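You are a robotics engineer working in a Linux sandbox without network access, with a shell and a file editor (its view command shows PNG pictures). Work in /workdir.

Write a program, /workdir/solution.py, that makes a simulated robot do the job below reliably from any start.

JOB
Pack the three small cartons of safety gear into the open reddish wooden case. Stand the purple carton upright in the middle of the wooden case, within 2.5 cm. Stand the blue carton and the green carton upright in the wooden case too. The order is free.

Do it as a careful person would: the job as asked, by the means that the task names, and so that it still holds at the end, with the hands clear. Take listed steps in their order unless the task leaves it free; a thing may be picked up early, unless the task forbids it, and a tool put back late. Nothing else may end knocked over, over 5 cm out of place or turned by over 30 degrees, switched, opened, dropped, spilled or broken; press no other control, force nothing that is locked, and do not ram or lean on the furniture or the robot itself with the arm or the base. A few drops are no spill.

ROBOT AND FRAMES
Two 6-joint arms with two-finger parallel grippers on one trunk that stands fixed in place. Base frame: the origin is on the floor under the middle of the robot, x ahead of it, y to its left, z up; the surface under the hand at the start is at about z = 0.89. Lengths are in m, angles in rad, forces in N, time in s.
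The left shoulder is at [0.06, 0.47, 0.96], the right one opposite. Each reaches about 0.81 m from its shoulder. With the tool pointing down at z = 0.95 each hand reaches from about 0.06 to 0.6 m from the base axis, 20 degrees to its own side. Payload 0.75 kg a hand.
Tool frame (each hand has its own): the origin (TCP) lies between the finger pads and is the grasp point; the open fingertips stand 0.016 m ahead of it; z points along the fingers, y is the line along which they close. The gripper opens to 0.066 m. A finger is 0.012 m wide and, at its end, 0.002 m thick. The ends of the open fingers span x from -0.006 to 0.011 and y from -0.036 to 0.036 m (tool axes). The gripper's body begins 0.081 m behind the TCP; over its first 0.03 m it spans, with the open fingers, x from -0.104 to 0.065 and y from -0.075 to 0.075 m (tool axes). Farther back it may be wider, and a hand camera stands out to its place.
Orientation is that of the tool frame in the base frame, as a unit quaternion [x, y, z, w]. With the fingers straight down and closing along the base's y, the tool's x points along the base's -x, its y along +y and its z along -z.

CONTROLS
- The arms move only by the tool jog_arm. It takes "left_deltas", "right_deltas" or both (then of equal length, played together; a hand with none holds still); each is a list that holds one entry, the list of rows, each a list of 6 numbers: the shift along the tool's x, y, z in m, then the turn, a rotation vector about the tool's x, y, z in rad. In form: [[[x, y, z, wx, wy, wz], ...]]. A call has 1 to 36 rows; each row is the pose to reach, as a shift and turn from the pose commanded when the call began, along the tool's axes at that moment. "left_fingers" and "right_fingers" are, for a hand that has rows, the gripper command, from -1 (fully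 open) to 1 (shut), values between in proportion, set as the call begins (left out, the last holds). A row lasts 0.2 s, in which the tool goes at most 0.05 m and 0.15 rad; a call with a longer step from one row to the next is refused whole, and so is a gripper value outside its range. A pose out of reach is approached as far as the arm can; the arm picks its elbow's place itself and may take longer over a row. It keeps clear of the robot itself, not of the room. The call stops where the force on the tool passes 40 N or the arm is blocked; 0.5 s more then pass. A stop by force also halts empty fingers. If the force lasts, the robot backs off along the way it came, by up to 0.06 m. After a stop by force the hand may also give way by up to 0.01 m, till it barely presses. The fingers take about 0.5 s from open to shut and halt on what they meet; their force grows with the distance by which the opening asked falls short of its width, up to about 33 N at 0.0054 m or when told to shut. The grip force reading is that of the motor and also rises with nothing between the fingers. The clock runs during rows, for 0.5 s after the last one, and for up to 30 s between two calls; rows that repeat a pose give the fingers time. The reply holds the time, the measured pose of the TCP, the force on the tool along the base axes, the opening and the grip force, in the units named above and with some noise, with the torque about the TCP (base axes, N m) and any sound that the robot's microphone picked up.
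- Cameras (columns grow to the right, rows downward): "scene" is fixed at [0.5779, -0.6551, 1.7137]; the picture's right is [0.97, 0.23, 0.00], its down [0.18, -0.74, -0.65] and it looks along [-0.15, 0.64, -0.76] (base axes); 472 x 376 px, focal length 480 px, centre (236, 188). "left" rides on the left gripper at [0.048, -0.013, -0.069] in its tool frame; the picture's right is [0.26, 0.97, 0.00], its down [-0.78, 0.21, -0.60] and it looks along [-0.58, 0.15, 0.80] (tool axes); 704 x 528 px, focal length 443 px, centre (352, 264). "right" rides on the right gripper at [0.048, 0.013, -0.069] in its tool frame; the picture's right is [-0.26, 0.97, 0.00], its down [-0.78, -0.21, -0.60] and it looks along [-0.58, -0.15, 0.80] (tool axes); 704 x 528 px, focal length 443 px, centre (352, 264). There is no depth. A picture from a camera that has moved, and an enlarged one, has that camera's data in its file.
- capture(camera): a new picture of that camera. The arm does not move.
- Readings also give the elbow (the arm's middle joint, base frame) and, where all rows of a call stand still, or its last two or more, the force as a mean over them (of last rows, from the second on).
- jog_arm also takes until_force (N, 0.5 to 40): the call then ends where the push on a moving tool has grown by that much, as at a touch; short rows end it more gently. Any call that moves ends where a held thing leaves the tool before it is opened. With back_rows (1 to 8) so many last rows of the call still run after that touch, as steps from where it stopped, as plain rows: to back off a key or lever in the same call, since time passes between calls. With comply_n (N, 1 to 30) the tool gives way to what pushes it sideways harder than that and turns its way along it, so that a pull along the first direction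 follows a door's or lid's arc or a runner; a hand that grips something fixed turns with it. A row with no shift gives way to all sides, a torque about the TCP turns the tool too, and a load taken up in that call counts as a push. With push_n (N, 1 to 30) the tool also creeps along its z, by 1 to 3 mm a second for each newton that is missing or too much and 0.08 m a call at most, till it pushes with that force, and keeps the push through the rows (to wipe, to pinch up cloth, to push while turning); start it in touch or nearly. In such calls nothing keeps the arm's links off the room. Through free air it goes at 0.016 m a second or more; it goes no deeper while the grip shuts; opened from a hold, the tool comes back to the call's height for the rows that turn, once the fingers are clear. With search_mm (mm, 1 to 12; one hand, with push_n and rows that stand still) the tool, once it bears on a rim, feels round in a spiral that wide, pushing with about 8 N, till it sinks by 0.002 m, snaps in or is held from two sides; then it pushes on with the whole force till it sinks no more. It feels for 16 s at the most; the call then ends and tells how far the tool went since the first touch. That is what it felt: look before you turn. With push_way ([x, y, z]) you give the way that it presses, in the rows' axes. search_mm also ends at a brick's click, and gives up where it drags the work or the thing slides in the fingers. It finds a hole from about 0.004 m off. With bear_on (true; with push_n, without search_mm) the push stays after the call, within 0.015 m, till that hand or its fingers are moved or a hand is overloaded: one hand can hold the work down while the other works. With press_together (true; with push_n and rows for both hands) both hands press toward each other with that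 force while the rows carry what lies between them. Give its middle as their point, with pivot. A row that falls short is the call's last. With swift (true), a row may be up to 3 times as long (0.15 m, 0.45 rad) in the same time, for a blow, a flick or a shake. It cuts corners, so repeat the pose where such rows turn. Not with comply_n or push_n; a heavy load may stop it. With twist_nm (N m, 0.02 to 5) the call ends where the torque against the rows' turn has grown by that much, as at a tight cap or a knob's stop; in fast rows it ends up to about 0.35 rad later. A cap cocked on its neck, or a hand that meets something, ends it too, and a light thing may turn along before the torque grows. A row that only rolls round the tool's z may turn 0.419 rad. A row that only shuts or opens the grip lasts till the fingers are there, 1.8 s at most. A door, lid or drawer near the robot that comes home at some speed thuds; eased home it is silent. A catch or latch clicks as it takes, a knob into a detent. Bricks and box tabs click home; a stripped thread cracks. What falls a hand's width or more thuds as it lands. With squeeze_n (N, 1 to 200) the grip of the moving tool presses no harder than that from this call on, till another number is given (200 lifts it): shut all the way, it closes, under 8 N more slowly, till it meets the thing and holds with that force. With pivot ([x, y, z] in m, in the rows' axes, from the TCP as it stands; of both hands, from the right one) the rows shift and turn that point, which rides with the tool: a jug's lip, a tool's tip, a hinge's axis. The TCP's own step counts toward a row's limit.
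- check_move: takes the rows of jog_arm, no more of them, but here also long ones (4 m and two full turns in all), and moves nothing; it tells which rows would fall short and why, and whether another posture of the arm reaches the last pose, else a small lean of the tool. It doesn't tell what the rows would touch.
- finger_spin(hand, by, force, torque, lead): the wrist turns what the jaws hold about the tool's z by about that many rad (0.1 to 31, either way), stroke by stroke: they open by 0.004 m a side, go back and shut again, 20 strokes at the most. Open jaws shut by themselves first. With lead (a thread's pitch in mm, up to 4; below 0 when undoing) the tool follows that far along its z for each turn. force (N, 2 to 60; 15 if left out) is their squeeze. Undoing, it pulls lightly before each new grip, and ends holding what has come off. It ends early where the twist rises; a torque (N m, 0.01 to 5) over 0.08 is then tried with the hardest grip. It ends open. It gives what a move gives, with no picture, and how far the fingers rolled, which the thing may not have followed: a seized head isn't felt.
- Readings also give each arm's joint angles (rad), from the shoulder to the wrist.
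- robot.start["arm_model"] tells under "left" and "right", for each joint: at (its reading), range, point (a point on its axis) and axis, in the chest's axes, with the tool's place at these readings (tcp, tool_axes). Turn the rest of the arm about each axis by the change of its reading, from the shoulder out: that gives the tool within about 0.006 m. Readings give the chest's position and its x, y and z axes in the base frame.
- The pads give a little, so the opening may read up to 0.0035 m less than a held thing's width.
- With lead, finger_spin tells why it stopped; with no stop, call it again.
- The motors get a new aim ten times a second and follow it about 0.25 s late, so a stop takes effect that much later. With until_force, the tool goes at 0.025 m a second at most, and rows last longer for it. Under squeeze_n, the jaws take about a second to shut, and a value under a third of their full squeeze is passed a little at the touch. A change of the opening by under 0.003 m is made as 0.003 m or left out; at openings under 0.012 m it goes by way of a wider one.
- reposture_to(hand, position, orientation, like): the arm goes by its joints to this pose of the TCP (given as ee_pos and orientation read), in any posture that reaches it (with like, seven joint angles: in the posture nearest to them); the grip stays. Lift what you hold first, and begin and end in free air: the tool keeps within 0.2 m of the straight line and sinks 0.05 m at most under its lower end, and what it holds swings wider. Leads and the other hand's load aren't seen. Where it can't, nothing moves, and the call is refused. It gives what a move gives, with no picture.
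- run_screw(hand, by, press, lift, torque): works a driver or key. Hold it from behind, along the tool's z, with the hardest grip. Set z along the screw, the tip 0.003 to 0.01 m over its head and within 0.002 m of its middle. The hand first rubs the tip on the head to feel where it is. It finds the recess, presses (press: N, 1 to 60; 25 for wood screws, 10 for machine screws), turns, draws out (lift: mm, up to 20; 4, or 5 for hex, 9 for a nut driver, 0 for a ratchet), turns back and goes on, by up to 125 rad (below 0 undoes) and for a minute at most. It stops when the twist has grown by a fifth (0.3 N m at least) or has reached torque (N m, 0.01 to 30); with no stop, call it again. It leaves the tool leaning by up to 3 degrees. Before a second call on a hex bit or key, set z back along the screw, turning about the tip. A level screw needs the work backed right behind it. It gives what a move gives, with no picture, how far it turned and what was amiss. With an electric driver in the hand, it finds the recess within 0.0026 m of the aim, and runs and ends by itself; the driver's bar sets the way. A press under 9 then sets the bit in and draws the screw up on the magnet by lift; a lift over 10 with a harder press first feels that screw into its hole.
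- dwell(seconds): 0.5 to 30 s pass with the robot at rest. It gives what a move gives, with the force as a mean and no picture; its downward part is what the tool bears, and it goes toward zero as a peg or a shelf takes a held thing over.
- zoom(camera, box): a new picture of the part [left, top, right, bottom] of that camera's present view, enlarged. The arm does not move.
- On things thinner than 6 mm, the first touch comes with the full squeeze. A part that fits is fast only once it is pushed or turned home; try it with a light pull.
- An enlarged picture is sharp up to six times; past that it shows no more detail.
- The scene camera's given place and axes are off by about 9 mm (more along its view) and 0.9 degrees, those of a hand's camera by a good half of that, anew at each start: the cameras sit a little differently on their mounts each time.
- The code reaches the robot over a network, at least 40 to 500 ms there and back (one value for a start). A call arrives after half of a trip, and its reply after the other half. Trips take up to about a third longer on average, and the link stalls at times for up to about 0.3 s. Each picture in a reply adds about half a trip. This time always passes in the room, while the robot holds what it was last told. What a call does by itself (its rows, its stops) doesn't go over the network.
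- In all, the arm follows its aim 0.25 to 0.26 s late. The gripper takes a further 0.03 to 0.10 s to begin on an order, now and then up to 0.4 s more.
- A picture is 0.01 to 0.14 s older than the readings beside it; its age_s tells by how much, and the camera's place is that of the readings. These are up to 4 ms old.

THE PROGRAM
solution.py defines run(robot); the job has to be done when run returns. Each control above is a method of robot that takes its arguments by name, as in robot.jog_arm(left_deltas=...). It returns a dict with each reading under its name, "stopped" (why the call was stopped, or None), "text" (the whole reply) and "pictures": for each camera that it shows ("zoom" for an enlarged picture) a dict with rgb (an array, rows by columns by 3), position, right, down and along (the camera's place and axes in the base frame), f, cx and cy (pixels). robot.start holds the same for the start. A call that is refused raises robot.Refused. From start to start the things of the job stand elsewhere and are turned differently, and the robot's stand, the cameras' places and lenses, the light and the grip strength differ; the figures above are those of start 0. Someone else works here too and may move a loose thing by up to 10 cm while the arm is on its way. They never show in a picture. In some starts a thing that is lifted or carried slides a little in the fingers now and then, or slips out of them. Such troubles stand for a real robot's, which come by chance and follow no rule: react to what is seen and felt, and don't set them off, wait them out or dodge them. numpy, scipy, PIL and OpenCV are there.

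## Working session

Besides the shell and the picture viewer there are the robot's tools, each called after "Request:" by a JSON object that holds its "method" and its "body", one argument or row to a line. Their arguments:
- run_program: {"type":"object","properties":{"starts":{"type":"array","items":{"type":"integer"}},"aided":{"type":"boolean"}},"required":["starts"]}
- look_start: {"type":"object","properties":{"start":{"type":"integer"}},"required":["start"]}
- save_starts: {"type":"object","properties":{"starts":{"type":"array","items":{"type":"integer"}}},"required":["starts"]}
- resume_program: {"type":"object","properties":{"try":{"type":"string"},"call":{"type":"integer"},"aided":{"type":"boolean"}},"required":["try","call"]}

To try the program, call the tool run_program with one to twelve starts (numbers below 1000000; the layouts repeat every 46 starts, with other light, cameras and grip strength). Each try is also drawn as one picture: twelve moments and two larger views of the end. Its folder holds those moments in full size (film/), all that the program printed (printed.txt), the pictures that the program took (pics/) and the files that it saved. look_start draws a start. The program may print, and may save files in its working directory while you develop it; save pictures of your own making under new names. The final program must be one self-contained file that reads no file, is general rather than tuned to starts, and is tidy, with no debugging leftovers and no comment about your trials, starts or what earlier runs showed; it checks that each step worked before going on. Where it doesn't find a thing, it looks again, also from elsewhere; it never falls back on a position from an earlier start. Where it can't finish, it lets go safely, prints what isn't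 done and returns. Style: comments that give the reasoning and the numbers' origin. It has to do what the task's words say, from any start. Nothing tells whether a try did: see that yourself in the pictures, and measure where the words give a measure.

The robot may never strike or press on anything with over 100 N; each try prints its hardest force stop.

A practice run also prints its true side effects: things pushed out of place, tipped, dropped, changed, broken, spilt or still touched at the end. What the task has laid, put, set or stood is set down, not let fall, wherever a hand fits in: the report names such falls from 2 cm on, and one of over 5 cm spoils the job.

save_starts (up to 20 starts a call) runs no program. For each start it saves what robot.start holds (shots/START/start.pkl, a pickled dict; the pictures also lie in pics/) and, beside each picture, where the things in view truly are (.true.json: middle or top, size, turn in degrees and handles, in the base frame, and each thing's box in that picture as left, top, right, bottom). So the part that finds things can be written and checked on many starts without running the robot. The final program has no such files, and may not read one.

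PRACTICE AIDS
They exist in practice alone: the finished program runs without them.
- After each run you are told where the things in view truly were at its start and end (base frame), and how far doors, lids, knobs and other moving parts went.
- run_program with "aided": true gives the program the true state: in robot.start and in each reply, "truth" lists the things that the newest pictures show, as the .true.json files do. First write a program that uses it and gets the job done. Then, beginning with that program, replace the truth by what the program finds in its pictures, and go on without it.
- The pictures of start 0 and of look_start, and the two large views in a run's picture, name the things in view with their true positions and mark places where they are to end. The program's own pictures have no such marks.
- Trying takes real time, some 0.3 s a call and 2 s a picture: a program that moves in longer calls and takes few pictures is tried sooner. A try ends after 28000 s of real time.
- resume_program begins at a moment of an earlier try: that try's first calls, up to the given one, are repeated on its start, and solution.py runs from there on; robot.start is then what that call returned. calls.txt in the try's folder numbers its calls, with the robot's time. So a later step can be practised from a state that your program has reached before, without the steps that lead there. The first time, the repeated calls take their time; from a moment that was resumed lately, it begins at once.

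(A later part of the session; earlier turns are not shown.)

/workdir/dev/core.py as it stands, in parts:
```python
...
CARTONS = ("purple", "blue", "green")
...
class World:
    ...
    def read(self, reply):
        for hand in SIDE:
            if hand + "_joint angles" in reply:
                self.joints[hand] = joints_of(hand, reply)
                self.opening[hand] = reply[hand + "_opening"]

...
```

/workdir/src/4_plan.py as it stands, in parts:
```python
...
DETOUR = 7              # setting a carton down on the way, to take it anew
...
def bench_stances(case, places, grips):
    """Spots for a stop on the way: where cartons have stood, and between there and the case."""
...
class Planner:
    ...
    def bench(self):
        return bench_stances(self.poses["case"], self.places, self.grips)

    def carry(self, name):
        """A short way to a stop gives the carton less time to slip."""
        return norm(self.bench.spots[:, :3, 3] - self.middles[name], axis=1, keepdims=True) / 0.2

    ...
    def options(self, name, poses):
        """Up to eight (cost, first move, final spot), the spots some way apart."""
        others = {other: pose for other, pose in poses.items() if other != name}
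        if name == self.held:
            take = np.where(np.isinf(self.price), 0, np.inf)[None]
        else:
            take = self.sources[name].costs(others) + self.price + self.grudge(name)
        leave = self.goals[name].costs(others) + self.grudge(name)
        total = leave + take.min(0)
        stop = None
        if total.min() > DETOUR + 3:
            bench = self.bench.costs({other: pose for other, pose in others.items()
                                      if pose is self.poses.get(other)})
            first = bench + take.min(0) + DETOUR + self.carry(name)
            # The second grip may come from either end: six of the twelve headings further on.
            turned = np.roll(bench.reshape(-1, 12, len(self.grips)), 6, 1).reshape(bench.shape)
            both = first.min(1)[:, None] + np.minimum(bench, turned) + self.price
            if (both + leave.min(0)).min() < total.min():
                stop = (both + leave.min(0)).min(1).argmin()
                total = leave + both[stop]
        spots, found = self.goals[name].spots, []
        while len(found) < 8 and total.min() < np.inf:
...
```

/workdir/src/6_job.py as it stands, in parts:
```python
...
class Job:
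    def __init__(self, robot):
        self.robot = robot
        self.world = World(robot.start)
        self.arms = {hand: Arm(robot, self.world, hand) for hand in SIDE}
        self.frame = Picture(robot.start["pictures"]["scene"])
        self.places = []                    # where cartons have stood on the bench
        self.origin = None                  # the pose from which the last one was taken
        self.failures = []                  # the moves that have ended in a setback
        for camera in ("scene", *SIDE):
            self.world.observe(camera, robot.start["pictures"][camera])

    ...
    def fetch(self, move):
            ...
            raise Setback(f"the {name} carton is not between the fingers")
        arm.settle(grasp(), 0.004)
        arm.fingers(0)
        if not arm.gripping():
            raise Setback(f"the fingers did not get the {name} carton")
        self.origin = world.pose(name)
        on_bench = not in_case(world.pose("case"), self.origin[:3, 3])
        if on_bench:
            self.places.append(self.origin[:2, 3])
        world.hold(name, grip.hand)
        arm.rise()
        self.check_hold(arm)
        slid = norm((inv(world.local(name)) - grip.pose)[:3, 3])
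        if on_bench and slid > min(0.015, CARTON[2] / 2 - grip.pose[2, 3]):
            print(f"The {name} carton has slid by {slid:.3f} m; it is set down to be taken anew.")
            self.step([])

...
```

```bash
cd /workdir && cat src/2_vision.py && cat dev/dbg.py
```

```text
# -------------------------------------------------------------------------------- seeing

def chroma(rgb):
    """Log ratios red/green and blue/green, which shade changes little, and log brightness.
    The 6 added to each channel keeps the grain of dark pixels from counting as colour."""
    level = np.log(rgb + np.float32(6))
    return level[..., 0] - level[..., 1], level[..., 2] - level[..., 1], level.mean(-1)


def tint(rgb, name):
    """Above zero where a colour is the thing's. Grey and plywood lie along a line from
    (0, 0) to (0.5, -0.9) in the two ratios; each bound runs between that line and the thing."""
    r, b, light = chroma(rgb)
    if name == "green":
        return np.minimum(-r - 0.35 * b - 0.15, -b - 0.05)
    if name == "purple":
        return np.minimum(np.minimum(r + b - 0.5, b + 0.15), r - 0.2)
    if name == "blue":
        return np.minimum(np.minimum(b - r - 0.07, 0.5 - r - b), 0.15 - r)
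    # Both woods redden in the shade, so the case's bound moves with the brightness.
    return np.minimum(r + 0.35 * b + 0.1 * (light - 4) - 0.32, -b - 0.15)


def red_gain(rgb):
    """Makes up for a camera's colour cast: the plywood, which is most of what is wooden in a
    view of the bench, should lie 0.115 under the case's bound."""
    rgb = cv2.GaussianBlur(rgb.astype(np.float32), (0, 0), 2)
    plywood = tint(rgb, "case")[(chroma(rgb)[1] < -0.3) & (rgb.max(-1) > 50)]
    plywood = plywood[np.abs(plywood + 0.115) < 0.15]
    return np.exp(-np.median(plywood) - 0.115) if len(plywood) > 1000 else 1


def box_edges():
    """The unit box's twelve edges: both ends and the normals of the two faces that meet."""
    rows = []
    for axis, a, b in itertools.product(range(3), (1, -1), (1, -1)):
        one, two = a * np.eye(3)[(axis + 1) % 3], b * np.eye(3)[(axis + 2) % 3]
        along = np.cross(one, two)
        rows.append(((one + two - along) / 2, (one + two + along) / 2, one, two))
    return np.array(rows).transpose(1, 0, 2)


EDGE_FROM, EDGE_TO, FACE_A, FACE_B = box_edges()


def eye_of(view):
    """The camera's place in a thing's frame. A view is the thing's pose in the camera's."""
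    return -np.einsum("...ij,...i->...j", view[..., :3, :3], view[..., :3, 3])


def outline_signs(eye, size):
    """Per edge: 0 unless just one of its faces is seen, else the sense in which it runs round
    the outline."""
    return ((eye @ FACE_B.T > np.abs(FACE_B) @ size / 2).astype(int)
            - (eye @ FACE_A.T > np.abs(FACE_A) @ size / 2))


def blocked(points, boxes):
    """Which points (camera frame) lie behind one of the boxes (view, size)."""
    hit = np.zeros(len(points), bool)
    for view, size in boxes:
        back = inv(view)
        eye, ray = back[:3, 3], points @ back[:3, :3].T + 1e-9
        a, b = (-size / 2 - eye) / ray, (size / 2 - eye) / ray
        enter, leave = np.minimum(a, b).max(1), np.maximum(a, b).min(1)
        hit |= (enter < leave) & (leave > 0) & (enter < 1 - 0.004 / norm(points, axis=1))
    return hit


def best_sample(score, spread, rng, rounds=8, count=250):
    """Cross-entropy search: the step that scores best, drawn at first with this covariance."""
    mean = np.zeros(6)
    for _ in range(rounds):
        steps = rng.multivariate_normal(mean, spread, count, check_valid="ignore")
        steps[0] = mean
        best = steps[np.argsort(-score(steps))[:count // 10]]
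        spread = (best - mean).T @ (best - mean) / len(best) + 0.03 * spread
        mean = best.mean(0)
    return mean


class Match(namedtuple("Match", "points normals pixels weights")):
    """Model points, each with the outward normal and the pixel of the edge found for it."""

    def misses(self, picture, view):
        return ((picture.project(apply(view, self.points)) - self.pixels) * self.normals).sum(-1)

    def normal_equations(self, picture, view):
        miss = self.misses(picture, view)
        slope = (self.misses(picture, view @ to_pose(1e-5 * np.eye(6))) - miss) / 1e-5
        return (slope * self.weights) @ slope.T, (slope * self.weights) @ miss


# view: the fitted pose. surprise: its squared distance from the expected one, in sigmas.
# agree: share of the outline in sight that lies on an edge. whole: share of all the outline
# that does. clash: share of the area that is plywood inside it, or its colour just outside.
Fit = namedtuple("Fit", "view match surprise agree whole clash")


class Picture:
    """One picture, with what is needed to lay a box's or the fingers' outline over it."""

    def __init__(self, shot, shrink=1, red=1):
        self.rgb = cv2.resize(shot["rgb"] * np.float32([red, 1, 1]), None, fx=1 / shrink, fy=1 / shrink,
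                              interpolation=cv2.INTER_AREA)
        self.soft = cv2.GaussianBlur(self.rgb, (0, 0), 1.0)
        self.f = shot["f"] / shrink
        self.centre = np.array([shot["cx"], shot["cy"]]) / shrink - 0.5
        self.height, self.width = self.rgb.shape[:2]
        self.hidden = np.zeros((self.height, self.width), bool)
        self.rng = np.random.default_rng(0)

    def project(self, points):
        return points[..., :2] / np.maximum(points[..., 2:], 0.005) * self.f + self.centre

    def inside(self, pixels, border=5):
        return ((pixels > border) & (pixels < [self.width - border, self.height - border])).all(-1)

    @staticmethod
    def sample(image, pixels):
        pixels = np.atleast_2d(pixels.T).T.astype(np.float32)
        return cv2.remap(image, pixels.reshape(len(pixels), -1, 2), None, cv2.INTER_LINEAR,
                         borderMode=cv2.BORDER_REPLICATE)

    def at(self, mask, pixels):
        spot = np.clip(np.round(pixels), 0, [self.width - 1, self.height - 1]).astype(int)
        return mask[spot[..., 1], spot[..., 0]]

    def fill(self, points):
        """Mask of the convex body with these corners (camera frame)."""
        mask = np.zeros((self.height, self.width), np.uint8)
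        points = points[points[:, 2] > 0.005]
        if len(points) > 2:
            corners = np.round(np.clip(self.project(points), -2e4, 2e4)).astype(np.int32)
            cv2.fillConvexPoly(mask, cv2.convexHull(corners), 1)
        return mask

    def fill_box(self, view, size):
        along = np.linspace(0, 1, 12)[:, None, None]
        return self.fill(apply(view, ((EDGE_FROM + along * (EDGE_TO - EDGE_FROM)) * size).reshape(-1, 3)))

    def hide_fingers(self, view, opening, margin):
        mask = np.zeros((self.height, self.width), np.uint8)
        for side in (1, -1):
            corners = []
            for z in np.linspace(0.0164, -0.075, 14):
                low, high, inner, outer = finger_section(z, opening)
                corners += [(x, side * y, z) for x in (low, high) for y in (inner, outer)]
            mask |= self.fill(apply(view, np.array(corners)))
        self.hidden = cv2.dilate(mask, np.ones((2 * margin + 1,) * 2)) > 0

    def sort_colours(self, views):
        """A mask for each thing, one for plywood and one for the robot's grey and black.
        The views tell where things are expected."""
        self.masks = {}
        speck = np.ones((2, 2) if self.width < 500 else (4, 4))
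        for name in THINGS:
            mask = ((tint(self.soft, name) > 0) & ~self.hidden).astype(np.uint8)
            mask = cv2.morphologyEx(mask, cv2.MORPH_OPEN, speck)
            if name != "case":
                # A carton is convex, so the hull of its colour takes in its white labels.
                joined = cv2.morphologyEx(mask, cv2.MORPH_CLOSE, np.ones((5, 5)))
                for blob in cv2.findContours(joined, cv2.RETR_EXTERNAL, cv2.CHAIN_APPROX_SIMPLE)[0]:
                    cv2.fillConvexPoly(mask, cv2.convexHull(blob), 1)
                # The label across its front may cut the colour in two.
                if name in views and (pieces := mask & self.fill_box(views[name], CARTON + 0.02)).any():
                    cv2.fillConvexPoly(mask, cv2.convexHull(cv2.findNonZero(pieces)), 1)
            self.masks[name] = mask > 0
        rest = ~np.any([*self.masks.values(), self.hidden], axis=0)
        self.wood = rest & (chroma(self.soft)[1] < -0.3) & (self.soft.max(-1) > 50)
        self.grey = rest & ~self.wood
        self.blobs = {name: cv2.connectedComponentsWithStats(mask.astype(np.uint8))[1:]
                      for name, mask in self.masks.items()}
        self.sums = {}

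    def cover(self, name, views):
        """How well each view covers the thing's colour and spares the bench. Anything else
        might stand in front of it and counts little. By Green's theorem the sum over the
        area is taken along the outline alone, from sums along the rows."""
        if name not in self.sums:
            worth = np.where(self.masks[name], 1, np.where(self.wood, -0.8, -0.15 * ~self.hidden))
            self.sums[name] = np.pad(np.cumsum(worth, 1), ((0, 0), (1, 0)))
        size = SIZE[name]
        a, b = (self.project(apply(views, end * size)) for end in (EDGE_FROM, EDGE_TO))
        top, bottom = (np.clip(end[..., 1], -0.5, self.height - 0.5) for end in (a, b))
        y = top[..., None] + (bottom - top)[..., None] * np.linspace(0.05, 0.95, 10)
        slant = (b[..., 0] - a[..., 0]) / (b[..., 1] - a[..., 1] + 1e-9)
        x = a[..., :1] + (y - a[..., 1:]) * slant[..., None]
        sums = self.sums[name][np.clip(y + 0.5, 0, self.height - 1).astype(int),
                               np.clip(x + 1, 0, self.width).astype(int)].mean(-1)
        return (sums * (bottom - top) * outline_signs(eye_of(views), size)).sum(-1)

    def outline(self, name, view, screens):
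        """Points on the box's outline, about 5 px apart, that the picture could show; their
        outward normals; and the share of the whole outline that each stands for."""
        size = SIZE[name]
        bevel = 0.003 if name == "case" else 0.001      # the edges are slightly rounded
        eye = eye_of(view)
        # Where the strip behind the top label is under 1.5 px wide, the colour ends before it.
        grazing = name != "case" and 0 < (eye[2] - size[2] / 2) * BORDER * self.f < 1.5 * eye @ eye
        signs = outline_signs(eye * [1, 1, not grazing], size)
        points, normals, shares = [np.zeros((0, 3))], [np.zeros((0, 2))], [np.zeros(0)]
        edges = np.flatnonzero(signs)
        for edge in edges:
            front, back = (FACE_A[edge], FACE_B[edge])[::-signs[edge]]
            inset = BORDER * front * (grazing and back[2] > 0)
            a, b = (end[edge] * (size - 2 * bevel) - inset for end in (EDGE_FROM, EDGE_TO))
            out = np.cross(b - a, a - eye)
            out *= np.sign(out @ (back + 0.1 * front)) / norm(out)
            line = np.linspace(a, b, 150)[5:-5] + bevel * out
            seen = apply(view, line)
            pixels = self.project(seen)
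            fine = (seen[:, 2] > 0.015) & self.inside(pixels)
            if fine.sum() < 2:
                continue
            run = norm(pixels[fine] - pixels[fine][0], axis=1)
            _, first, count = np.unique(run // 5, return_index=True, return_counts=True)
            normal = (view[:3, :3] @ out)[:2]
            points.append(line[fine][first])
            normals.append(np.tile(normal / norm(normal), (len(first), 1)))
            shares.append(count / len(line) / len(edges))
        points, normals, shares = map(np.concatenate, (points, normals, shares))
        seen = apply(view, points)
        free = ~blocked(seen, screens) & ~self.at(self.hidden, self.project(seen))
        return points[free], normals[free], shares[free]

    def finger_outline(self, view, opening):
        """The same for the three straight edges that bound each finger in its own camera."""
        points, normals = [], []
        for side in (1, -1):
            (x0, x1, y0, y1), (u0, u1, v0, v1) = (finger_section(z, opening) for z in (0.0164, -0.015))
            middle = self.project(apply(view, np.array([[0, side * (y0 + 0.004), -0.01]])))[0]
            for a, b, count in (([x1, y1, 0.0164], [u1, v1, -0.015], 18),
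                                ([x1, y0, 0.0164], [x0, y0, 0.0164], 7),
                                ([x0, y0, 0.0164], [u0, v0, -0.015], 18)):
                line = np.linspace(a, b, count)[1:-1] * [1, side, 1]
                ends = self.project(apply(view, line[[0, -1]]))
                normal = (ends[1] - ends[0])[::-1] * [1, -1]
                points.append(line)
                normals += [normal * np.sign(normal @ (ends[0] - middle)) / norm(normal)] * len(line)
        points = np.concatenate(points)
        return points, np.array(normals), np.full(len(points), 1 / len(points))

    def find_edges(self, name, pixels, normals, reach):
        """Along each normal, the nearby pixel where the thing's colour ends."""
        offsets = np.arange(-reach - 4, reach + 5)
        lines = pixels[:, None] + normals[:, None] * offsets[:, None]
        colours = np.mean([self.sample(self.rgb, lines + k * (normals[:, ::-1] * [1, -1])[:, None])
                           for k in range(-2, 3)], axis=0)

        def moved(values, by):
            return values[:, 4 + by:len(offsets) - 4 + by]

        root = np.sqrt(colours + 6)
        slope = np.pad(norm(root[:, 2:] - root[:, :-2], axis=2), ((0, 0), (1, 1)))
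        own = np.log(75 / (colours.max(-1) + 10)) / 2 if name == "fingers" else tint(colours, name)
        inner = np.max([moved(own, -k) for k in (1, 2, 3)], axis=0)
        outer = np.minimum(moved(own, 2) + moved(own, 3), moved(own, 3) + moved(own, 4)) / 2
        before, peak, after = (moved(slope, k) for k in (-1, 0, 1))
        ends = (inner - outer > 0.08) & (peak >= before) & (peak >= after)
        if name != "fingers":
            ends &= (inner > -0.02) & (outer < 0.02)
        merit = (ends * np.minimum(inner - outer, 0.4) * np.sqrt(peak)
                 * np.exp(-0.5 * (offsets[4:-4] / reach) ** 2))
        best = np.arange(len(pixels)), merit.argmax(1)
        fraction = (after - before)[best] / np.maximum(2 * (2 * peak - before - after)[best], 1e-3)
        edges = pixels + normals * (offsets[4:-4][best[1]] + np.clip(fraction, -1, 1))[:, None]
        found = (merit[best] > 0.03) & self.inside(edges, 2)
        return edges, found & ~self.at(self.hidden, edges + 2 * normals)

    def refine(self, name, expected, spread, step, outline):
        """Draw the outline onto the picture's edges, starting at expected @ step."""
        prior = inv(spread)
        for reach in (10, 6, 4, 3):
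            view = expected @ to_pose(step)
            points, normals, shares = outline(view)
            if len(points) < 8:
                return None
            pixels = self.project(apply(view, points))
            edges, found = self.find_edges(name, pixels, normals, reach)
            match = Match(points, normals, edges, None)
            for _ in range(3):
                # Neighbouring points share their errors, so each counts as good to 2 px only.
                miss = match.misses(self, view)
                match = match._replace(weights=found / (1 + (3 * miss / reach) ** 2) ** 2 / 2 ** 2)
                stiffness, pull = match.normal_equations(self, view)
                step = step - np.linalg.solve(stiffness + prior, pull + prior @ step)
                view = expected @ to_pose(step)
        on_edge = found & (np.abs(match.misses(self, view)) < 1.5)
        in_sight = on_edge | (name == "fingers")
        if name != "fingers":
            # Grey well inside the outline is most likely an arm in front of the thing.
            in_sight |= ~(self.at(self.grey, pixels - 3 * normals) & self.at(self.grey, pixels - 6 * normals))
        if on_edge.sum() < 8:
            return None
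        return Fit(view, match, step @ prior @ step, on_edge.sum() / in_sight.sum(),
                   shares[on_edge].sum(), 0 if name == "fingers" else self.clash(name, view))

    def clash(self, name, view):
        area = self.fill_box(view, SIZE[name])
        core = cv2.erode(area, np.ones((5, 5))) > 0
        labels = self.blobs[name][0]
        own = np.isin(labels, np.unique(labels[core & self.masks[name]]))
        spilt = own & (cv2.dilate(area, np.ones((7, 7))) == 0)
        wrong = (core & self.wood).sum() + spilt.sum()
        return wrong / max(wrong + (own & ~spilt).sum(), 1)

    def fit(self, name, expected, spread, screens):
        """Fit a box that is expected at a view, with this covariance: by area, then by edges."""
        scale = 0.3 * np.sqrt(self.masks[name].sum() + 400)
        prior = inv(spread)

        def score(steps):
            return (self.cover(name, expected @ to_pose(steps))
                    - 0.5 * scale * np.einsum("ni,ij,nj->n", steps, prior, steps))

        step = best_sample(score, 2 * spread, self.rng)
        return self.refine(name, expected, spread, step, lambda view: self.outline(name, view, screens))

    def fit_fingers(self, expected, spread, opening):
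        dark = -cv2.GaussianBlur(np.log(self.rgb.max(-1) + 10), (0, 0), 3)
        points, normals, _ = self.finger_outline(expected, opening)

        def score(steps):
            pixels = self.project(apply(expected @ to_pose(steps), points))
            contrast = self.sample(dark, pixels - 5 * normals) - self.sample(dark, pixels + 5 * normals)
            return np.clip(contrast, -0.3, 0.8).sum(1)

        step = best_sample(score, 2 * spread, self.rng, count=600)
        return self.refine("fingers", expected, spread, step,
                           lambda view: self.finger_outline(view, opening))



# ================================================================ practice logging (not final)
import pickle, time, traceback
np.set_printoptions(precision=1, suppress=True, linewidth=200)
NAMES = {'box of mask filters': 'purple', 'box of nitrile gloves': 'blue', 'box of lens wipes': 'green', 'cherry box': 'case'}
LOG, TRUTH, CALLS = [], {}, [0]
import builtins
_F = open('trace.txt', 'w')


def print(*a, **k):
    t = ' '.join(map(str, a)); _F.write(t + '\n'); _F.flush()
    if not t.startswith(('#', 'PLAN', '   STOPPED')): builtins.print('#%d' % CALLS[0], t)


class Spy:
    def __init__(s, robot):
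        s.r = robot; s.start = robot.start; s.Refused = robot.Refused; s.note(robot.start); LOG.append(('start', {}, robot.start))
    def note(s, r):
        if r.get('truth'):
            TRUTH.clear()
            for x in r['truth']:
                if x['name'] in NAMES and 'centre' in x: TRUTH[NAMES[x['name']]] = x
    def __getattr__(s, k):
        def call(**kw):
            r = getattr(s.r, k)(**kw); s.note(r); CALLS[0] += 1
            LOG.append((k, kw, r))
            if r.get('stopped'): print('   STOPPED', r['stopped'])
            return r
        return call


def _wrap(cls, name, after):
    old = getattr(cls, name)
    def new(self, *a, **k):
        t0 = time.process_time(); out = old(self, *a, **k); after(self, out, time.process_time() - t0, *a, **k); return out
    setattr(cls, name, new)


def _obs(W, seen, dt, cam, shot):
    o = []
    for n in W.known():
        P = W.pose(n); tag = n[0].upper() if n in seen else n[0]
        if W.holder[n]:
            L = inv(W.local(n)); tag += '*[%.0f,%.0f,l%.0f]' % (L[0, 3] * 1e3, (0.05 - L[2, 3]) * 1e3, np.degrees(np.arcsin(L[0, 2]))); tag += '?' * int(W.hang_sigma(n) > .006)
        if n in TRUTH:
            x = TRUTH[n]; d = (P[:3, 3] - x['centre']) * 1e3
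            tag += '(%.0f,%.0f,%.0f;%.0f)' % (*d, (np.degrees(yaw_of(P)) - x.get('yaw', 0) + 90) % 180 - 90)
        else: tag += '<%.0f,%.0f,%.0f>' % tuple(P[:3, 3] * 1e3)
        if abs(P[2, 2]) < .9: tag += 'LYING'
        o.append(tag)
    print('#%d look %s: %s  cal %s %.1fs' % (CALLS[0], cam, ' '.join(o), ''.join(h[0] for h in SIDE if W.calibrated[h]), dt))


def _fol(A, out, dt, poses, pace, learn=True):
    T = within_reach(A.hand, poses[-1]); P = A.pose(); r = LOG[-1][2]
    print('#%d   %s t%.0f n%d to %s miss %s %.1fdeg F%s open %.1f q4 %.0f%s' % (CALLS[0], A.hand[0], r['t'], len(poses), (T[:3, 3] * 1e3).round().astype(int), (P - T)[:3, 3] * 1e3,
          norm(to_step(inv(T) @ P)[3:]) / DEG, np.round(r[A.hand + '_ft_force']).astype(int), A.world.opening[A.hand] * 1e3, A.world.joints[A.hand][4] / DEG, '' if learn else ' nl'))


def _fin(A, out, dt, opening):
    r = LOG[-1][2]; print('#%d   %s t%.0f fingers %.0f -> %.1f force %.1f' % (CALLS[0], A.hand[0], r['t'], opening * 1e3, r[A.hand + '_opening'] * 1e3, r[A.hand + '_grip_force']))


def _plan(Pl, m, dt, todo):
    if m is None: print('PLAN none'); return
    g = m.grip; others = {k: v for k, v in Pl.poses.items() if k != m.name}
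    c = [Stances(p[None], [g]).costs(others)[0, 0] if p is not None else 0 for p in (m.source, m.target)]; loc = (inv(Pl.poses['case']) @ m.target)[:2, 3]
    print(f"PLAN {m.name} {g.hand} lean {np.degrees(np.arcsin(g.pose[0,2])):.0f} d{(0.05-g.pose[2,3])*1000:.0f} b{-g.pose[0,3]*1000:.0f} to ({loc[0]*1000:.0f},{loc[1]*1000:.0f}) cost {c[0]:.1f}/{c[1]:.1f} {dt:.1f}s")


_wrap(World, 'observe', _obs); _wrap(Arm, 'follow', _fol); _wrap(Arm, 'fingers', _fin); _wrap(Planner, 'first_move', _plan)
_run = run


def run(robot):
    try:
        _run(Spy(robot))
    except BaseException:
        traceback.print_exc(); print(traceback.format_exc()); raise
    finally:
        for _, _, r in LOG:
            for p in r.get('pictures', {}).values(): p['rgb'] = np.asarray(p['rgb'], np.uint8)
        pickle.dump([(k, a, dict(r)) for k, a, r in LOG], open('log.pkl', 'wb'))
```

```bash
cd /workdir && cat dev/exp0.py dev/exp1.py dev/mkx.sh dev/t9.py; ls runs | tail -30
```

```text
# ================================================================ experiment harness (not final)
def resume_job(robot):
    st = dict(robot.start); st['pictures'] = {c: robot.capture(camera=c)['pictures'][c] for c in ('scene', 'left', 'right')}
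    robot.start = st
    for n in CARTONS: pass
    old = World.__init__
    def init(s, start):
        old(s, start)
        for n in CARTONS: s.lying[n] = 0.9
    World.__init__ = init
    job = Job(robot)
    return job


def truth_line(tag):
    r = LOG[-1][2]
    print(tag, [(NAMES[x['name']], x['centre'], x['yaw'], x['tilt']) for x in r.get('truth') or [] if x['name'] in NAMES and 'centre' in x and x.get('tilt', 0) > 2])

def _run(robot):
    job = resume_job(robot); W = job.world; job.survey()
    name = next(n for n in CARTONS if abs(W.pose(n)[2, 2]) < .5); hand = 'right'; arm = job.arms[hand]
    for eps, lean, path in VARIANTS:
        def frame():
            P = W.pose(name); o = P[:3, 2] * -np.sign(P[1, 2])          # outward: the end that faces -y
            edge = P[:3, 3] + o * 0.05; edge[2] = BENCH
            return shift(edge) @ turn('z', np.arctan2(-o[1], -o[0]))     # x inward
        def tool(out, down):
            return frame() @ hand_pose([eps - out / 1e3, 0, 0.04 - down / 1e3], 0, lean * DEG) @ shift([-0.0076, 0, -0.0164])
        arm.travel(tool(0, 0)); arm.fingers(JAWS); job.look_around(); job.look(hand)
        arm.lower(tool(0, -30)); job.look(hand); job.look_around(); arm.fingers(0.04)
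        arm.lower(tool(0, -8)); arm.settle(tool(0, -8), 0.002)
        print('VARIANT', eps, lean, 'touch', arm.touch_down(tool(0, 0)))
        for a, b in zip(path[:-1], path[1:]):
            arm.follow(np.array([tool(*x) for x in np.linspace(a, b, 5)]), 0.004, learn=False)
            d = (inv(frame()) @ arm.pose())[:3, 3] - (inv(frame()) @ tool(0, 0))[:3, 3]
            robot.zoom(camera='scene', box=ZB(job, W.pose(name)[:3, 3])); truth_line('to %s at (%.1f, %.1f)' % (b, -d[0] * 1e3, -d[2] * 1e3))
        arm.follow(np.array([tool(*(np.array(path[-1]) + [d, -d / 2])) for d in np.linspace(0, 35, 8)]), GENTLE, learn=False)
        arm.rise(); W.forget(name); job.survey(); truth_line('end')
        if abs(W.pose(name)[2, 2]) > .5: break

VARIANTS = [(0.006, 25, [(0, 7), (10, 7), (20, 8), (25, 9), (28, 10), (30, 12), (31, 14), (32, 16), (32, 18), (32, 20), (32, 22), (32, 24), (32, 26)]),
            (0.008, 45, [(0, 7), (10, 7), (20, 8), (25, 9), (28, 10), (30, 12), (31, 14), (32, 16), (32, 18), (32, 20), (32, 22), (32, 24), (32, 26)])]

def ZB(job, p):
    u = job.frame.project(apply(inv(job.world.camera('scene')), np.array([p])))[0]
    return [int(max(u[0] - 60, 0)), int(max(u[1] - 60, 0)), int(min(u[0] + 60, 472)), int(min(u[1] + 45, 376))]
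#!/bin/bash
cd /workdir; cat src/[0-9]_*.py > dev/core.py; cat dev/core.py dev/dbg.py dev/exp0.py $1 > solution.py; python -c "import ast;ast.parse(open('/workdir/solution.py').read())"
import sys,pickle,time;sys.path.insert(0,'dev')
from core import *
from col import truth
np.set_printoptions(precision=3,suppress=True,linewidth=170)
def P(x): return shift(x['centre'])@turn('z',x['yaw']*DEG)
def desc(m,poses):
    g=m.grip;lean=np.degrees(np.arcsin(g.pose[0,2]));others={k:v for k,v in poses.items() if k!=m.name}
    c=[Stances(p[None],[g]).costs(others)[0,0] for p in (m.source,m.target)]
    loc=(inv(poses['case'])@m.target)[:2,3]
    return f"{m.name[0]}{g.hand[0].upper()} l{lean:.0f} d{(0.05-g.pose[2,3])*1000:.0f} b{-g.pose[0,3]*1000:.0f} ({loc[0]*1000:.0f},{loc[1]*1000:.0f}) {c[0]:.1f}/{c[1]:.1f}{'' if in_case(poses['case'],m.target[:3,3]) else ' STAGE'}"
class FW:
    def __init__(s,p): s.p=p;s.holder=dict.fromkeys(THINGS)
    def pose(s,n): return s.p[n]
    def standing(s): return dict(s.p)
if __name__=='__main__':
  for s in map(int,sys.argv[1:]):
    tr=truth(s)
    if len(tr)<4: print(s,'no case');continue
    poses={n:P(x) for n,x in tr.items()};todo=list(CARTONS);places=[poses[n][:2,3] for n in CARTONS];o=[];t0=time.time();c0=None
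    while todo and len(o)<7:
        pl=Planner(FW(poses),places,[]);c,m=pl.search(poses,todo);c0=c0 or c
        if m is None: o.append('STUCK');break
        o.append(desc(m,poses));places.append(m.source[:2,3]);poses={**poses,m.name:m.target}
        if in_case(poses['case'],m.target[:3,3]): todo.remove(m.name)
    print(s,'%.1f'%c0,' | '.join(o),'%.1fs'%(time.time()-t0),flush=True)
010_start7
010_start8
010_start9
011_start14
011_start18
011_start19
011_start20
011_start21
011_start23
011_start24
011_start25
011_start27
011_start6
011_start8
011_start9
012_start2
012_start23
012_start28
012_start29
012_start30
012_start31
012_start32
012_start33
012_start34
012_start35
012_start36
012_start41
013_start2
014_start2
015_start2
```

```bash
cd /workdir && grep -n "PLAN\|Trying\|slid" runs/012_start36/trace.txt | cut -c1-200; grep -n "\*" runs/012_start36/trace.txt | cut -c1-170 | head -60
```

```text
9:PLAN blue right lean 75 d26 b15 to (-40,-80) cost 0.1/10.4 1.2s
28:PLAN blue right lean 76 d30 b17 to (-269,-95) cost 0.0/0.2 0.7s
52:PLAN blue right lean 75 d26 b15 to (-40,-80) cost 0.1/9.3 1.3s
72:PLAN blue right lean 77 d27 b14 to (-269,-96) cost 0.0/0.2 0.8s
92:PLAN blue right lean 75 d26 b15 to (-40,-80) cost 0.1/8.9 1.2s
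113:PLAN blue right lean 76 d32 b18 to (-269,-96) cost 0.0/0.2 0.7s
132:PLAN blue right lean 75 d26 b15 to (-40,-80) cost 0.1/8.7 1.2s
150:PLAN blue right lean 76 d31 b17 to (-269,-97) cost 0.0/0.2 0.9s
168:PLAN blue right lean 75 d26 b15 to (-40,-80) cost 0.1/8.5 1.4s
188:PLAN blue right lean 77 d27 b15 to (-40,-80) cost 0.0/10.8 0.6s
211:PLAN purple left lean 60 d40 b15 to (0,0) cost 0.0/5.8 0.5s
231:PLAN purple left lean 60 d44 b19 to (0,0) cost 0.0/9.9 0.1s
253:PLAN green left lean 50 d33 b15 to (-40,80) cost 0.0/3.5 0.1s
273:PLAN green left lean 50 d35 b17 to (-40,80) cost 0.0/5.0 0.1s
294:PLAN none
300:PLAN none
25:#23 look left: C(-5,-7,-0;-1) P(-5,-5,0;-0) B*[-16,29,l74](-9,-3,1;-1) G(-6,-4,-0;-1)  cal lr 0.2s
26:#24 look scene: C(-5,-7,-0;-1) P(-5,-5,0;-0) B*[-15,30,l76](-9,-4,2;-1) G(-6,-4,-0;-1)  cal lr 0.1s
27:#25 look right: c(-5,-7,-0;-1) p(-5,-4,0;-0) B*[-17,30,l76](-9,-3,2;-0) g(-6,-4,-0;-1)  cal lr 0.1s
30:#27 look left: C(-5,-7,-0;-1) P(-5,-4,0;-0) B*[-17,28,l77](-9,-3,1;-0) G(-6,-4,-0;-1)  cal lr 0.2s
31:#28 look scene: C(-5,-7,-0;-1) P(-5,-4,0;-0) B*[-16,28,l77](-9,-4,1;-0) G(-6,-4,-0;-1)  cal lr 0.1s
32:#29 look right: c(-5,-7,-0;-1) p(-5,-4,0;-0) B*[-17,30,l77](-9,-2,2;-0) g(-6,-4,-0;-1)  cal lr 0.1s
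38:#35 look left: C(-5,-7,-0;-1) P(-5,-4,0;-0) B*[-17,28,l76](-8,-3,2;0) G(-6,-4,-0;-1)  cal lr 0.2s
39:#36 look scene: C(-5,-7,-0;-1) P(-5,-4,0;-0) B*[-16,28,l76](-7,-4,2;0) G(-6,-4,-0;-1)  cal lr 0.1s
40:#37 look right: c(-5,-6,-0;-1) p(-5,-4,0;-0) B*[-17,30,l76](-7,-3,3;0) G(-6,-4,0;-1)  cal lr 0.2s
69:#65 look left: C(-5,-6,-1;-1) P(-5,-4,0;-0) B*[-13,26,l76](-8,-4,0;-1) G(-6,-3,-0;-1)  cal lr 0.2s
70:#66 look scene: C(-5,-6,-1;-1) P(-5,-4,0;-0) B*[-13,26,l77](-8,-5,1;-1) G(-6,-3,-0;-1)  cal lr 0.1s
71:#67 look right: c(-5,-6,-1;-1) p(-5,-4,0;-0) B*[-14,27,l77](-8,-3,0;-0) g(-6,-3,-0;-1)  cal lr 0.1s
74:#69 look left: C(-5,-6,-1;-1) P(-5,-4,0;-0) B*[-14,26,l76](-8,-3,1;-1) G(-6,-3,-0;-1)  cal lr 0.2s
75:#70 look scene: C(-5,-6,-1;-1) P(-5,-4,0;-0) B*[-14,26,l77](-8,-4,1;-1) G(-6,-3,-0;-1)  cal lr 0.1s
76:#71 look right: c(-5,-6,-1;-1) p(-5,-4,0;-0) B*[-14,27,l77](-8,-3,2;-1) g(-6,-3,-0;-1)  cal lr 0.1s
78:#73 look left: C(-5,-6,-1;-1) P(-5,-4,0;-0) B*[-14,27,l76](-8,-3,1;-1) G(-6,-3,-0;-1)  cal lr 0.2s
79:#74 look scene: C(-5,-6,-1;-1) P(-5,-4,0;-0) B*[-14,27,l76](-8,-4,1;-1) G(-6,-3,-0;-1)  cal lr 0.1s
80:#75 look right: c(-5,-6,-1;-1) p(-5,-4,0;-0) B*[-14,27,l76](-8,-3,2;-1) G(-6,-3,-0;-1)  cal lr 0.2s
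110:#104 look left: C(-5,-6,-1;-1) P(-5,-3,0;-0) B*[-17,30,l75](-8,-4,-1;-1) G(-6,-2,-0;-1)  cal lr 0.2s
111:#105 look scene: C(-5,-6,-1;-1) P(-5,-3,0;-0) B*[-16,30,l75](-8,-5,-0;-1) G(-6,-2,-0;-1)  cal lr 0.1s
112:#106 look right: c(-5,-6,-1;-1) p(-5,-3,0;-0) B*[-18,32,l76](-8,-3,1;-1) g(-6,-2,-0;-1)  cal lr 0.1s
115:#108 look left: C(-5,-6,-1;-1) P(-5,-3,0;-0) B*[-18,30,l76](-8,-4,0;-1) G(-6,-2,-0;-1)  cal lr 0.2s
116:#109 look scene: C(-5,-6,-1;-1) P(-5,-3,0;-0) B*[-18,30,l76](-8,-4,1;-1) G(-6,-2,-0;-1)  cal lr 0.1s
117:#110 look right: c(-5,-6,-1;-1) p(-5,-3,0;-0) B*[-18,32,l75](-8,-4,2;-1) g(-6,-2,-0;-1)  cal lr 0.1s
119:#112 look left: C(-5,-6,-1;-1) P(-5,-3,0;-0) B*[-18,32,l75](-8,-3,0;-1) G(-6,-3,-0;-1)  cal lr 0.2s
120:#113 look scene: C(-5,-6,-1;-1) P(-5,-3,0;-0) B*[-18,32,l75](-8,-4,0;-1) G(-6,-2,-0;-1)  cal lr 0.1s
121:#114 look right: c(-5,-6,-1;-1) p(-5,-3,0;-0) B*[-18,32,l75](-8,-3,2;-1) G(-6,-2,-0;-1)  cal lr 0.2s
147:#139 look left: C(-5,-6,-1;-1) P(-5,-3,0;-0) B*[-17,28,l75](-8,-4,-1;-2) G(-6,-2,-0;-1)  cal lr 0.2s
148:#140 look scene: C(-5,-6,-1;-1) P(-5,-3,0;-0) B*[-16,29,l76](-7,-5,-2;-2) G(-6,-2,-0;-1)  cal lr 0.1s
149:#141 look right: c(-5,-6,-1;-1) p(-5,-3,0;-0) B*[-17,31,l76](-7,-4,-1;-1) g(-6,-2,-0;-1)  cal lr 0.1s
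151:#142 look left: C(-5,-6,-1;-1) P(-5,-3,0;-0) B*[-17,33,l76](-8,-4,1;-1) G(-6,-2,-0;-1)  cal lr 0.2s
152:#143 look scene: C(-5,-6,-1;-1) P(-5,-3,0;-0) B*[-17,33,l76](-8,-4,1;-1) G(-6,-2,-0;-1)  cal lr 0.1s
153:#144 look right: c(-5,-6,-1;-1) p(-5,-3,0;-0) B*[-18,32,l76](-8,-3,-0;-1) g(-6,-2,-0;-1)  cal lr 0.1s
156:#147 look left: C(-5,-6,-1;-1) P(-5,-3,0;-0) B*[-18,29,l75](-9,-3,-0;-0) G(-6,-2,-0;-1)  cal lr 0.2s
157:#148 look scene: C(-5,-6,-1;-1) P(-5,-3,0;-0) B*[-17,29,l75](-8,-4,-0;-0) G(-6,-2,-0;-1)  cal lr 0.1s
158:#149 look right: c(-5,-6,-1;-1) p(-5,-3,0;-0) B*[-17,31,l75](-8,-3,2;-0) G(-6,-2,-0;-1)  cal lr 0.2s
185:#175 look left: C(-5,-6,-1;-1) P(-5,-3,0;-0) B*[-13,25,l75](-7,-4,-1;-1) G(-6,-2,-0;-1)  cal lr 0.2s
186:#176 look scene: C(-5,-6,-1;-1) P(-5,-3,0;-0) B*[-13,26,l76](-7,-4,-1;-1) G(-6,-2,-0;-1)  cal lr 0.1s
187:#177 look right: c(-5,-6,-1;-1) p(-5,-3,0;-0) B*[-15,27,l77](-8,-3,0;-1) g(-6,-2,-0;-1)  cal lr 0.2s
190:#179 look left: C(-5,-6,-1;-1) P(-5,-3,0;-0) B*[-13,23,l77](-7,-5,-0;-1) G(-6,-2,-0;-1)  cal lr 0.2s
191:#180 look scene: C(-5,-6,-1;-1) P(-5,-3,0;-0) B*[-13,23,l77](-7,-5,1;0) G(-6,-2,-0;-1)  cal lr 0.1s
192:#181 look right: c(-5,-6,-1;-1) p(-5,-3,0;-0) B*[-14,26,l76](-7,-4,2;1) g(-6,-2,-0;-1)  cal lr 0.1s
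197:#186 look left: C(-5,-6,-1;-1) P(-5,-3,0;-0) B*[-14,24,l77](-7,-5,1;-0) G(-6,-2,-0;-1)  cal lr 0.2s
198:#187 look scene: C(-5,-6,-1;-1) P(-5,-3,0;-0) B*[-14,24,l77](-7,-6,1;-0) G(-6,-2,-0;-1)  cal lr 0.1s
199:#188 look right: c(-5,-5,-1;-1) p(-5,-3,0;-0) B*[-14,26,l76](-7,-5,2;0) g(-6,-2,-0;-1)  cal lr 0.1s
228:#216 look right: C(-5,-6,-1;-1) p*[-17,43,l60]?(-5,-3,-0;1) B(-7,-7,0;-0) G(-6,-3,-0;-1)  cal lr 0.2s
229:#217 look scene: C(-5,-6,-1;-1) P*[-18,42,l60]?(-5,-4,-2;1) B(-7,-7,0;-0) G(-6,-3,-0;-1)  cal lr 0.1s
230:#218 look left: C(-5,-6,-1;-1) P*[-19,44,l60](-5,-5,0;0) b(-7,-7,0;-0) g(-6,-3,-0;-1)  cal lr 0.2s
233:#220 look right: C(-5,-6,-1;-1) P*[-18,44,l60](-5,-4,0;-0) B(-7,-7,0;-1) G(-6,-3,-0;-1)  cal lr 0.2s
234:#221 look scene: C(-5,-6,-1;-1) p*[-18,44,l60](-5,-4,0;-0) b(-7,-7,0;-1) G(-6,-3,-0;-1)  cal lr 0.1s
235:#222 look left: c(-5,-6,-1;-1) P*[-19,44,l60](-4,-4,0;-0) b(-7,-7,0;-1) g(-6,-3,-0;-1)  cal lr 0.2s
238:#225 look right: C(-5,-6,-1;-1) P*[-18,43,l61](-4,-4,-1;-1) B(-7,-7,0;-1) G(-6,-3,-0;-1)  cal lr 0.2s
239:#226 look scene: C(-5,-6,-1;-1) p*[-18,43,l61](-4,-4,-1;-1) B(-7,-7,0;-1) G(-6,-3,-0;-1)  cal lr 0.1s
240:#227 look left: c(-5,-7,-1;-1) P*[-19,44,l60](-3,-5,-0;-1) b(-6,-7,0;-1) g(-6,-3,-0;-1)  cal lr 0.2s
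270:#256 look right: C<688,75,924> P(-5,-7,0;-2) B(-5,-7,0;-1) g*[-16,36,l50]?(-6,-4,-1;-2)  cal lr 0.2s
271:#257 look scene: C<688,75,924> P(-5,-7,0;-2) B(-5,-7,0;-1) G*[-15,35,l50](-6,-4,-2;-1)  cal lr 0.1s
272:#258 look left: C<688,74,924> p(-5,-7,0;-2) B(-5,-7,0;-1) G*[-17,35,l50](-4,-4,-1;-1)  cal lr 0.2s
275:#260 look right: C(-4,-7,-1;-1) P(-5,-7,0;-2) B(-5,-7,0;-1) G*[-18,36,l50](-3,-4,1;-2)  cal lr 0.2s
276:#261 look scene: C(-4,-6,-1;-1) P(-5,-7,0;-2) b(-5,-7,0;-1) G*[-17,36,l50](-4,-5,1;-2)  cal lr 0.1s
277:#262 look left: c(-4,-6,-1;-1) p(-5,-7,0;-2) b(-5,-7,0;-1) G*[-18,36,l50](-5,-5,1;-2)  cal lr 0.2s
```

```bash
cd /workdir && python - <<'E'
import re
p='src/4_plan.py'; s=open(p).read()
s=s.replace('''        return bench_stances(self.poses["case"], self.places, self.grips)
''','''        return bench_stances(self.poses["case"], sum(self.places.values(), []), self.grips)
''')
s=s.replace('''        stop = None
        if total.min() > DETOUR + 3:
''','''        # A further stop for the same carton is dearer, since the last one did not help.
        stop, detour = None, DETOUR * max(len(self.places[name]), 1) ** 2
        if total.min() > detour + 3:
''')
s=s.replace("first = bench + take.min(0) + DETOUR + self.carry(name)","first = bench + take.min(0) + detour + self.carry(name)")
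open(p,'w').write(s)
p='src/6_job.py'; s=open(p).read()
s=s.replace('''        self.places = []                    # where cartons have stood on the bench
        self.origin = None                  # the pose from which the last one was taken
        self.failures = []                  # the moves that have ended in a setback
''','''        self.places = {name: [] for name in CARTONS}    # where each has stood on the bench
        self.origin = None                              # the pose from which the last was taken
        self.failures = []                              # the moves that have ended in a setback
''')
s=s.replace("self.places.append(self.origin[:2, 3])","self.places[name].append(self.origin[:2, 3])")
open(p,'w').write(s)
p='dev/t9.py'; s=open(p).read()
s=s.replace("places=[poses[n][:2,3] for n in CARTONS]","places={n:[] for n in CARTONS}").replace("places.append(m.source[:2,3])","places[m.name].append(m.source[:2,3])")
open(p,'w').write(s)
E
bash dev/mk.sh dbg; python dev/t9.py 36 37 38 39 40 42 43 44 45 22
```

```text
36 39.2 pL l60 d33 b15 (0,0) 0.0/5.4 | bL l75 d26 b15 (40,60) 0.1/13.0 | gL l50 d33 b15 (40,-80) 0.0/4.6 3.2s
37 no case
38 9.0 pL l30 d40 b-0 (0,-0) 0.0/0.0 | gL l15 d40 b15 (-40,-70) 0.5/1.3 | bR l40 d33 b-0 (40,80) 0.1/3.6 9.8sTraceback (most recent call last):
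  File "/workdir/dev/t9.py", line 21, in <module>
    pl=Planner(FW(poses),places,[]);c,m=pl.search(poses,todo);c0=c0 or c
                                        ~~~~~~~~~^^^^^^^^^^^^
  File "/workdir/dev/core.py", line 1036, in search
    cost += self.search({**poses, move.name: final}, rest, best[0] - cost)[0]
            ~~~~~~~~~~~^^^^^^^^^^^^^^^^^^^^^^^^^^^^^^^^^^^^^^^^^^^^^^^^^^^
  File "/workdir/dev/core.py", line 1032, in search
    choices = [option for name in names for option in self.options(name, poses)]
                                                      ~~~~~~~~~~~~^^^^^^^^^^^^^
  File "/workdir/dev/core.py", line 1007, in options
    bench = self.bench.costs({other: pose for other, pose in others.items()
            ^^^^^^^^^^
    val = self.func(instance)
  File "/workdir/dev/core.py", line 983, in bench
    return bench_stances(self.poses["case"], sum(self.places.values(), []), self.grips)
  File "/workdir/dev/core.py", line 960, in bench_stances
    return Stances(spots_at(places, np.eye(4), BENCH, 12), grips)
                   ~~~~~~~~^^^^^^^^^^^^^^^^^^^^^^^^^^^^^^
  File "/workdir/dev/core.py", line 933, in spots_at
    spots = (frame @ shift(np.c_[places, np.zeros(len(places))])[:, None] @ yaws).reshape(-1, 4, 4)
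                     ~~~~~^^^^^^^^^^^^^^^^^^^^^^^^^^^^^^^^^^^^^^
  File "/workdir/dev/core.py", line 53, in shift
    pose[..., :3, 3] = xyz
    ~~~~^^^^^^^^^^^^
ValueError: could not broadcast input array from shape (0,2) into shape (0,3)
```

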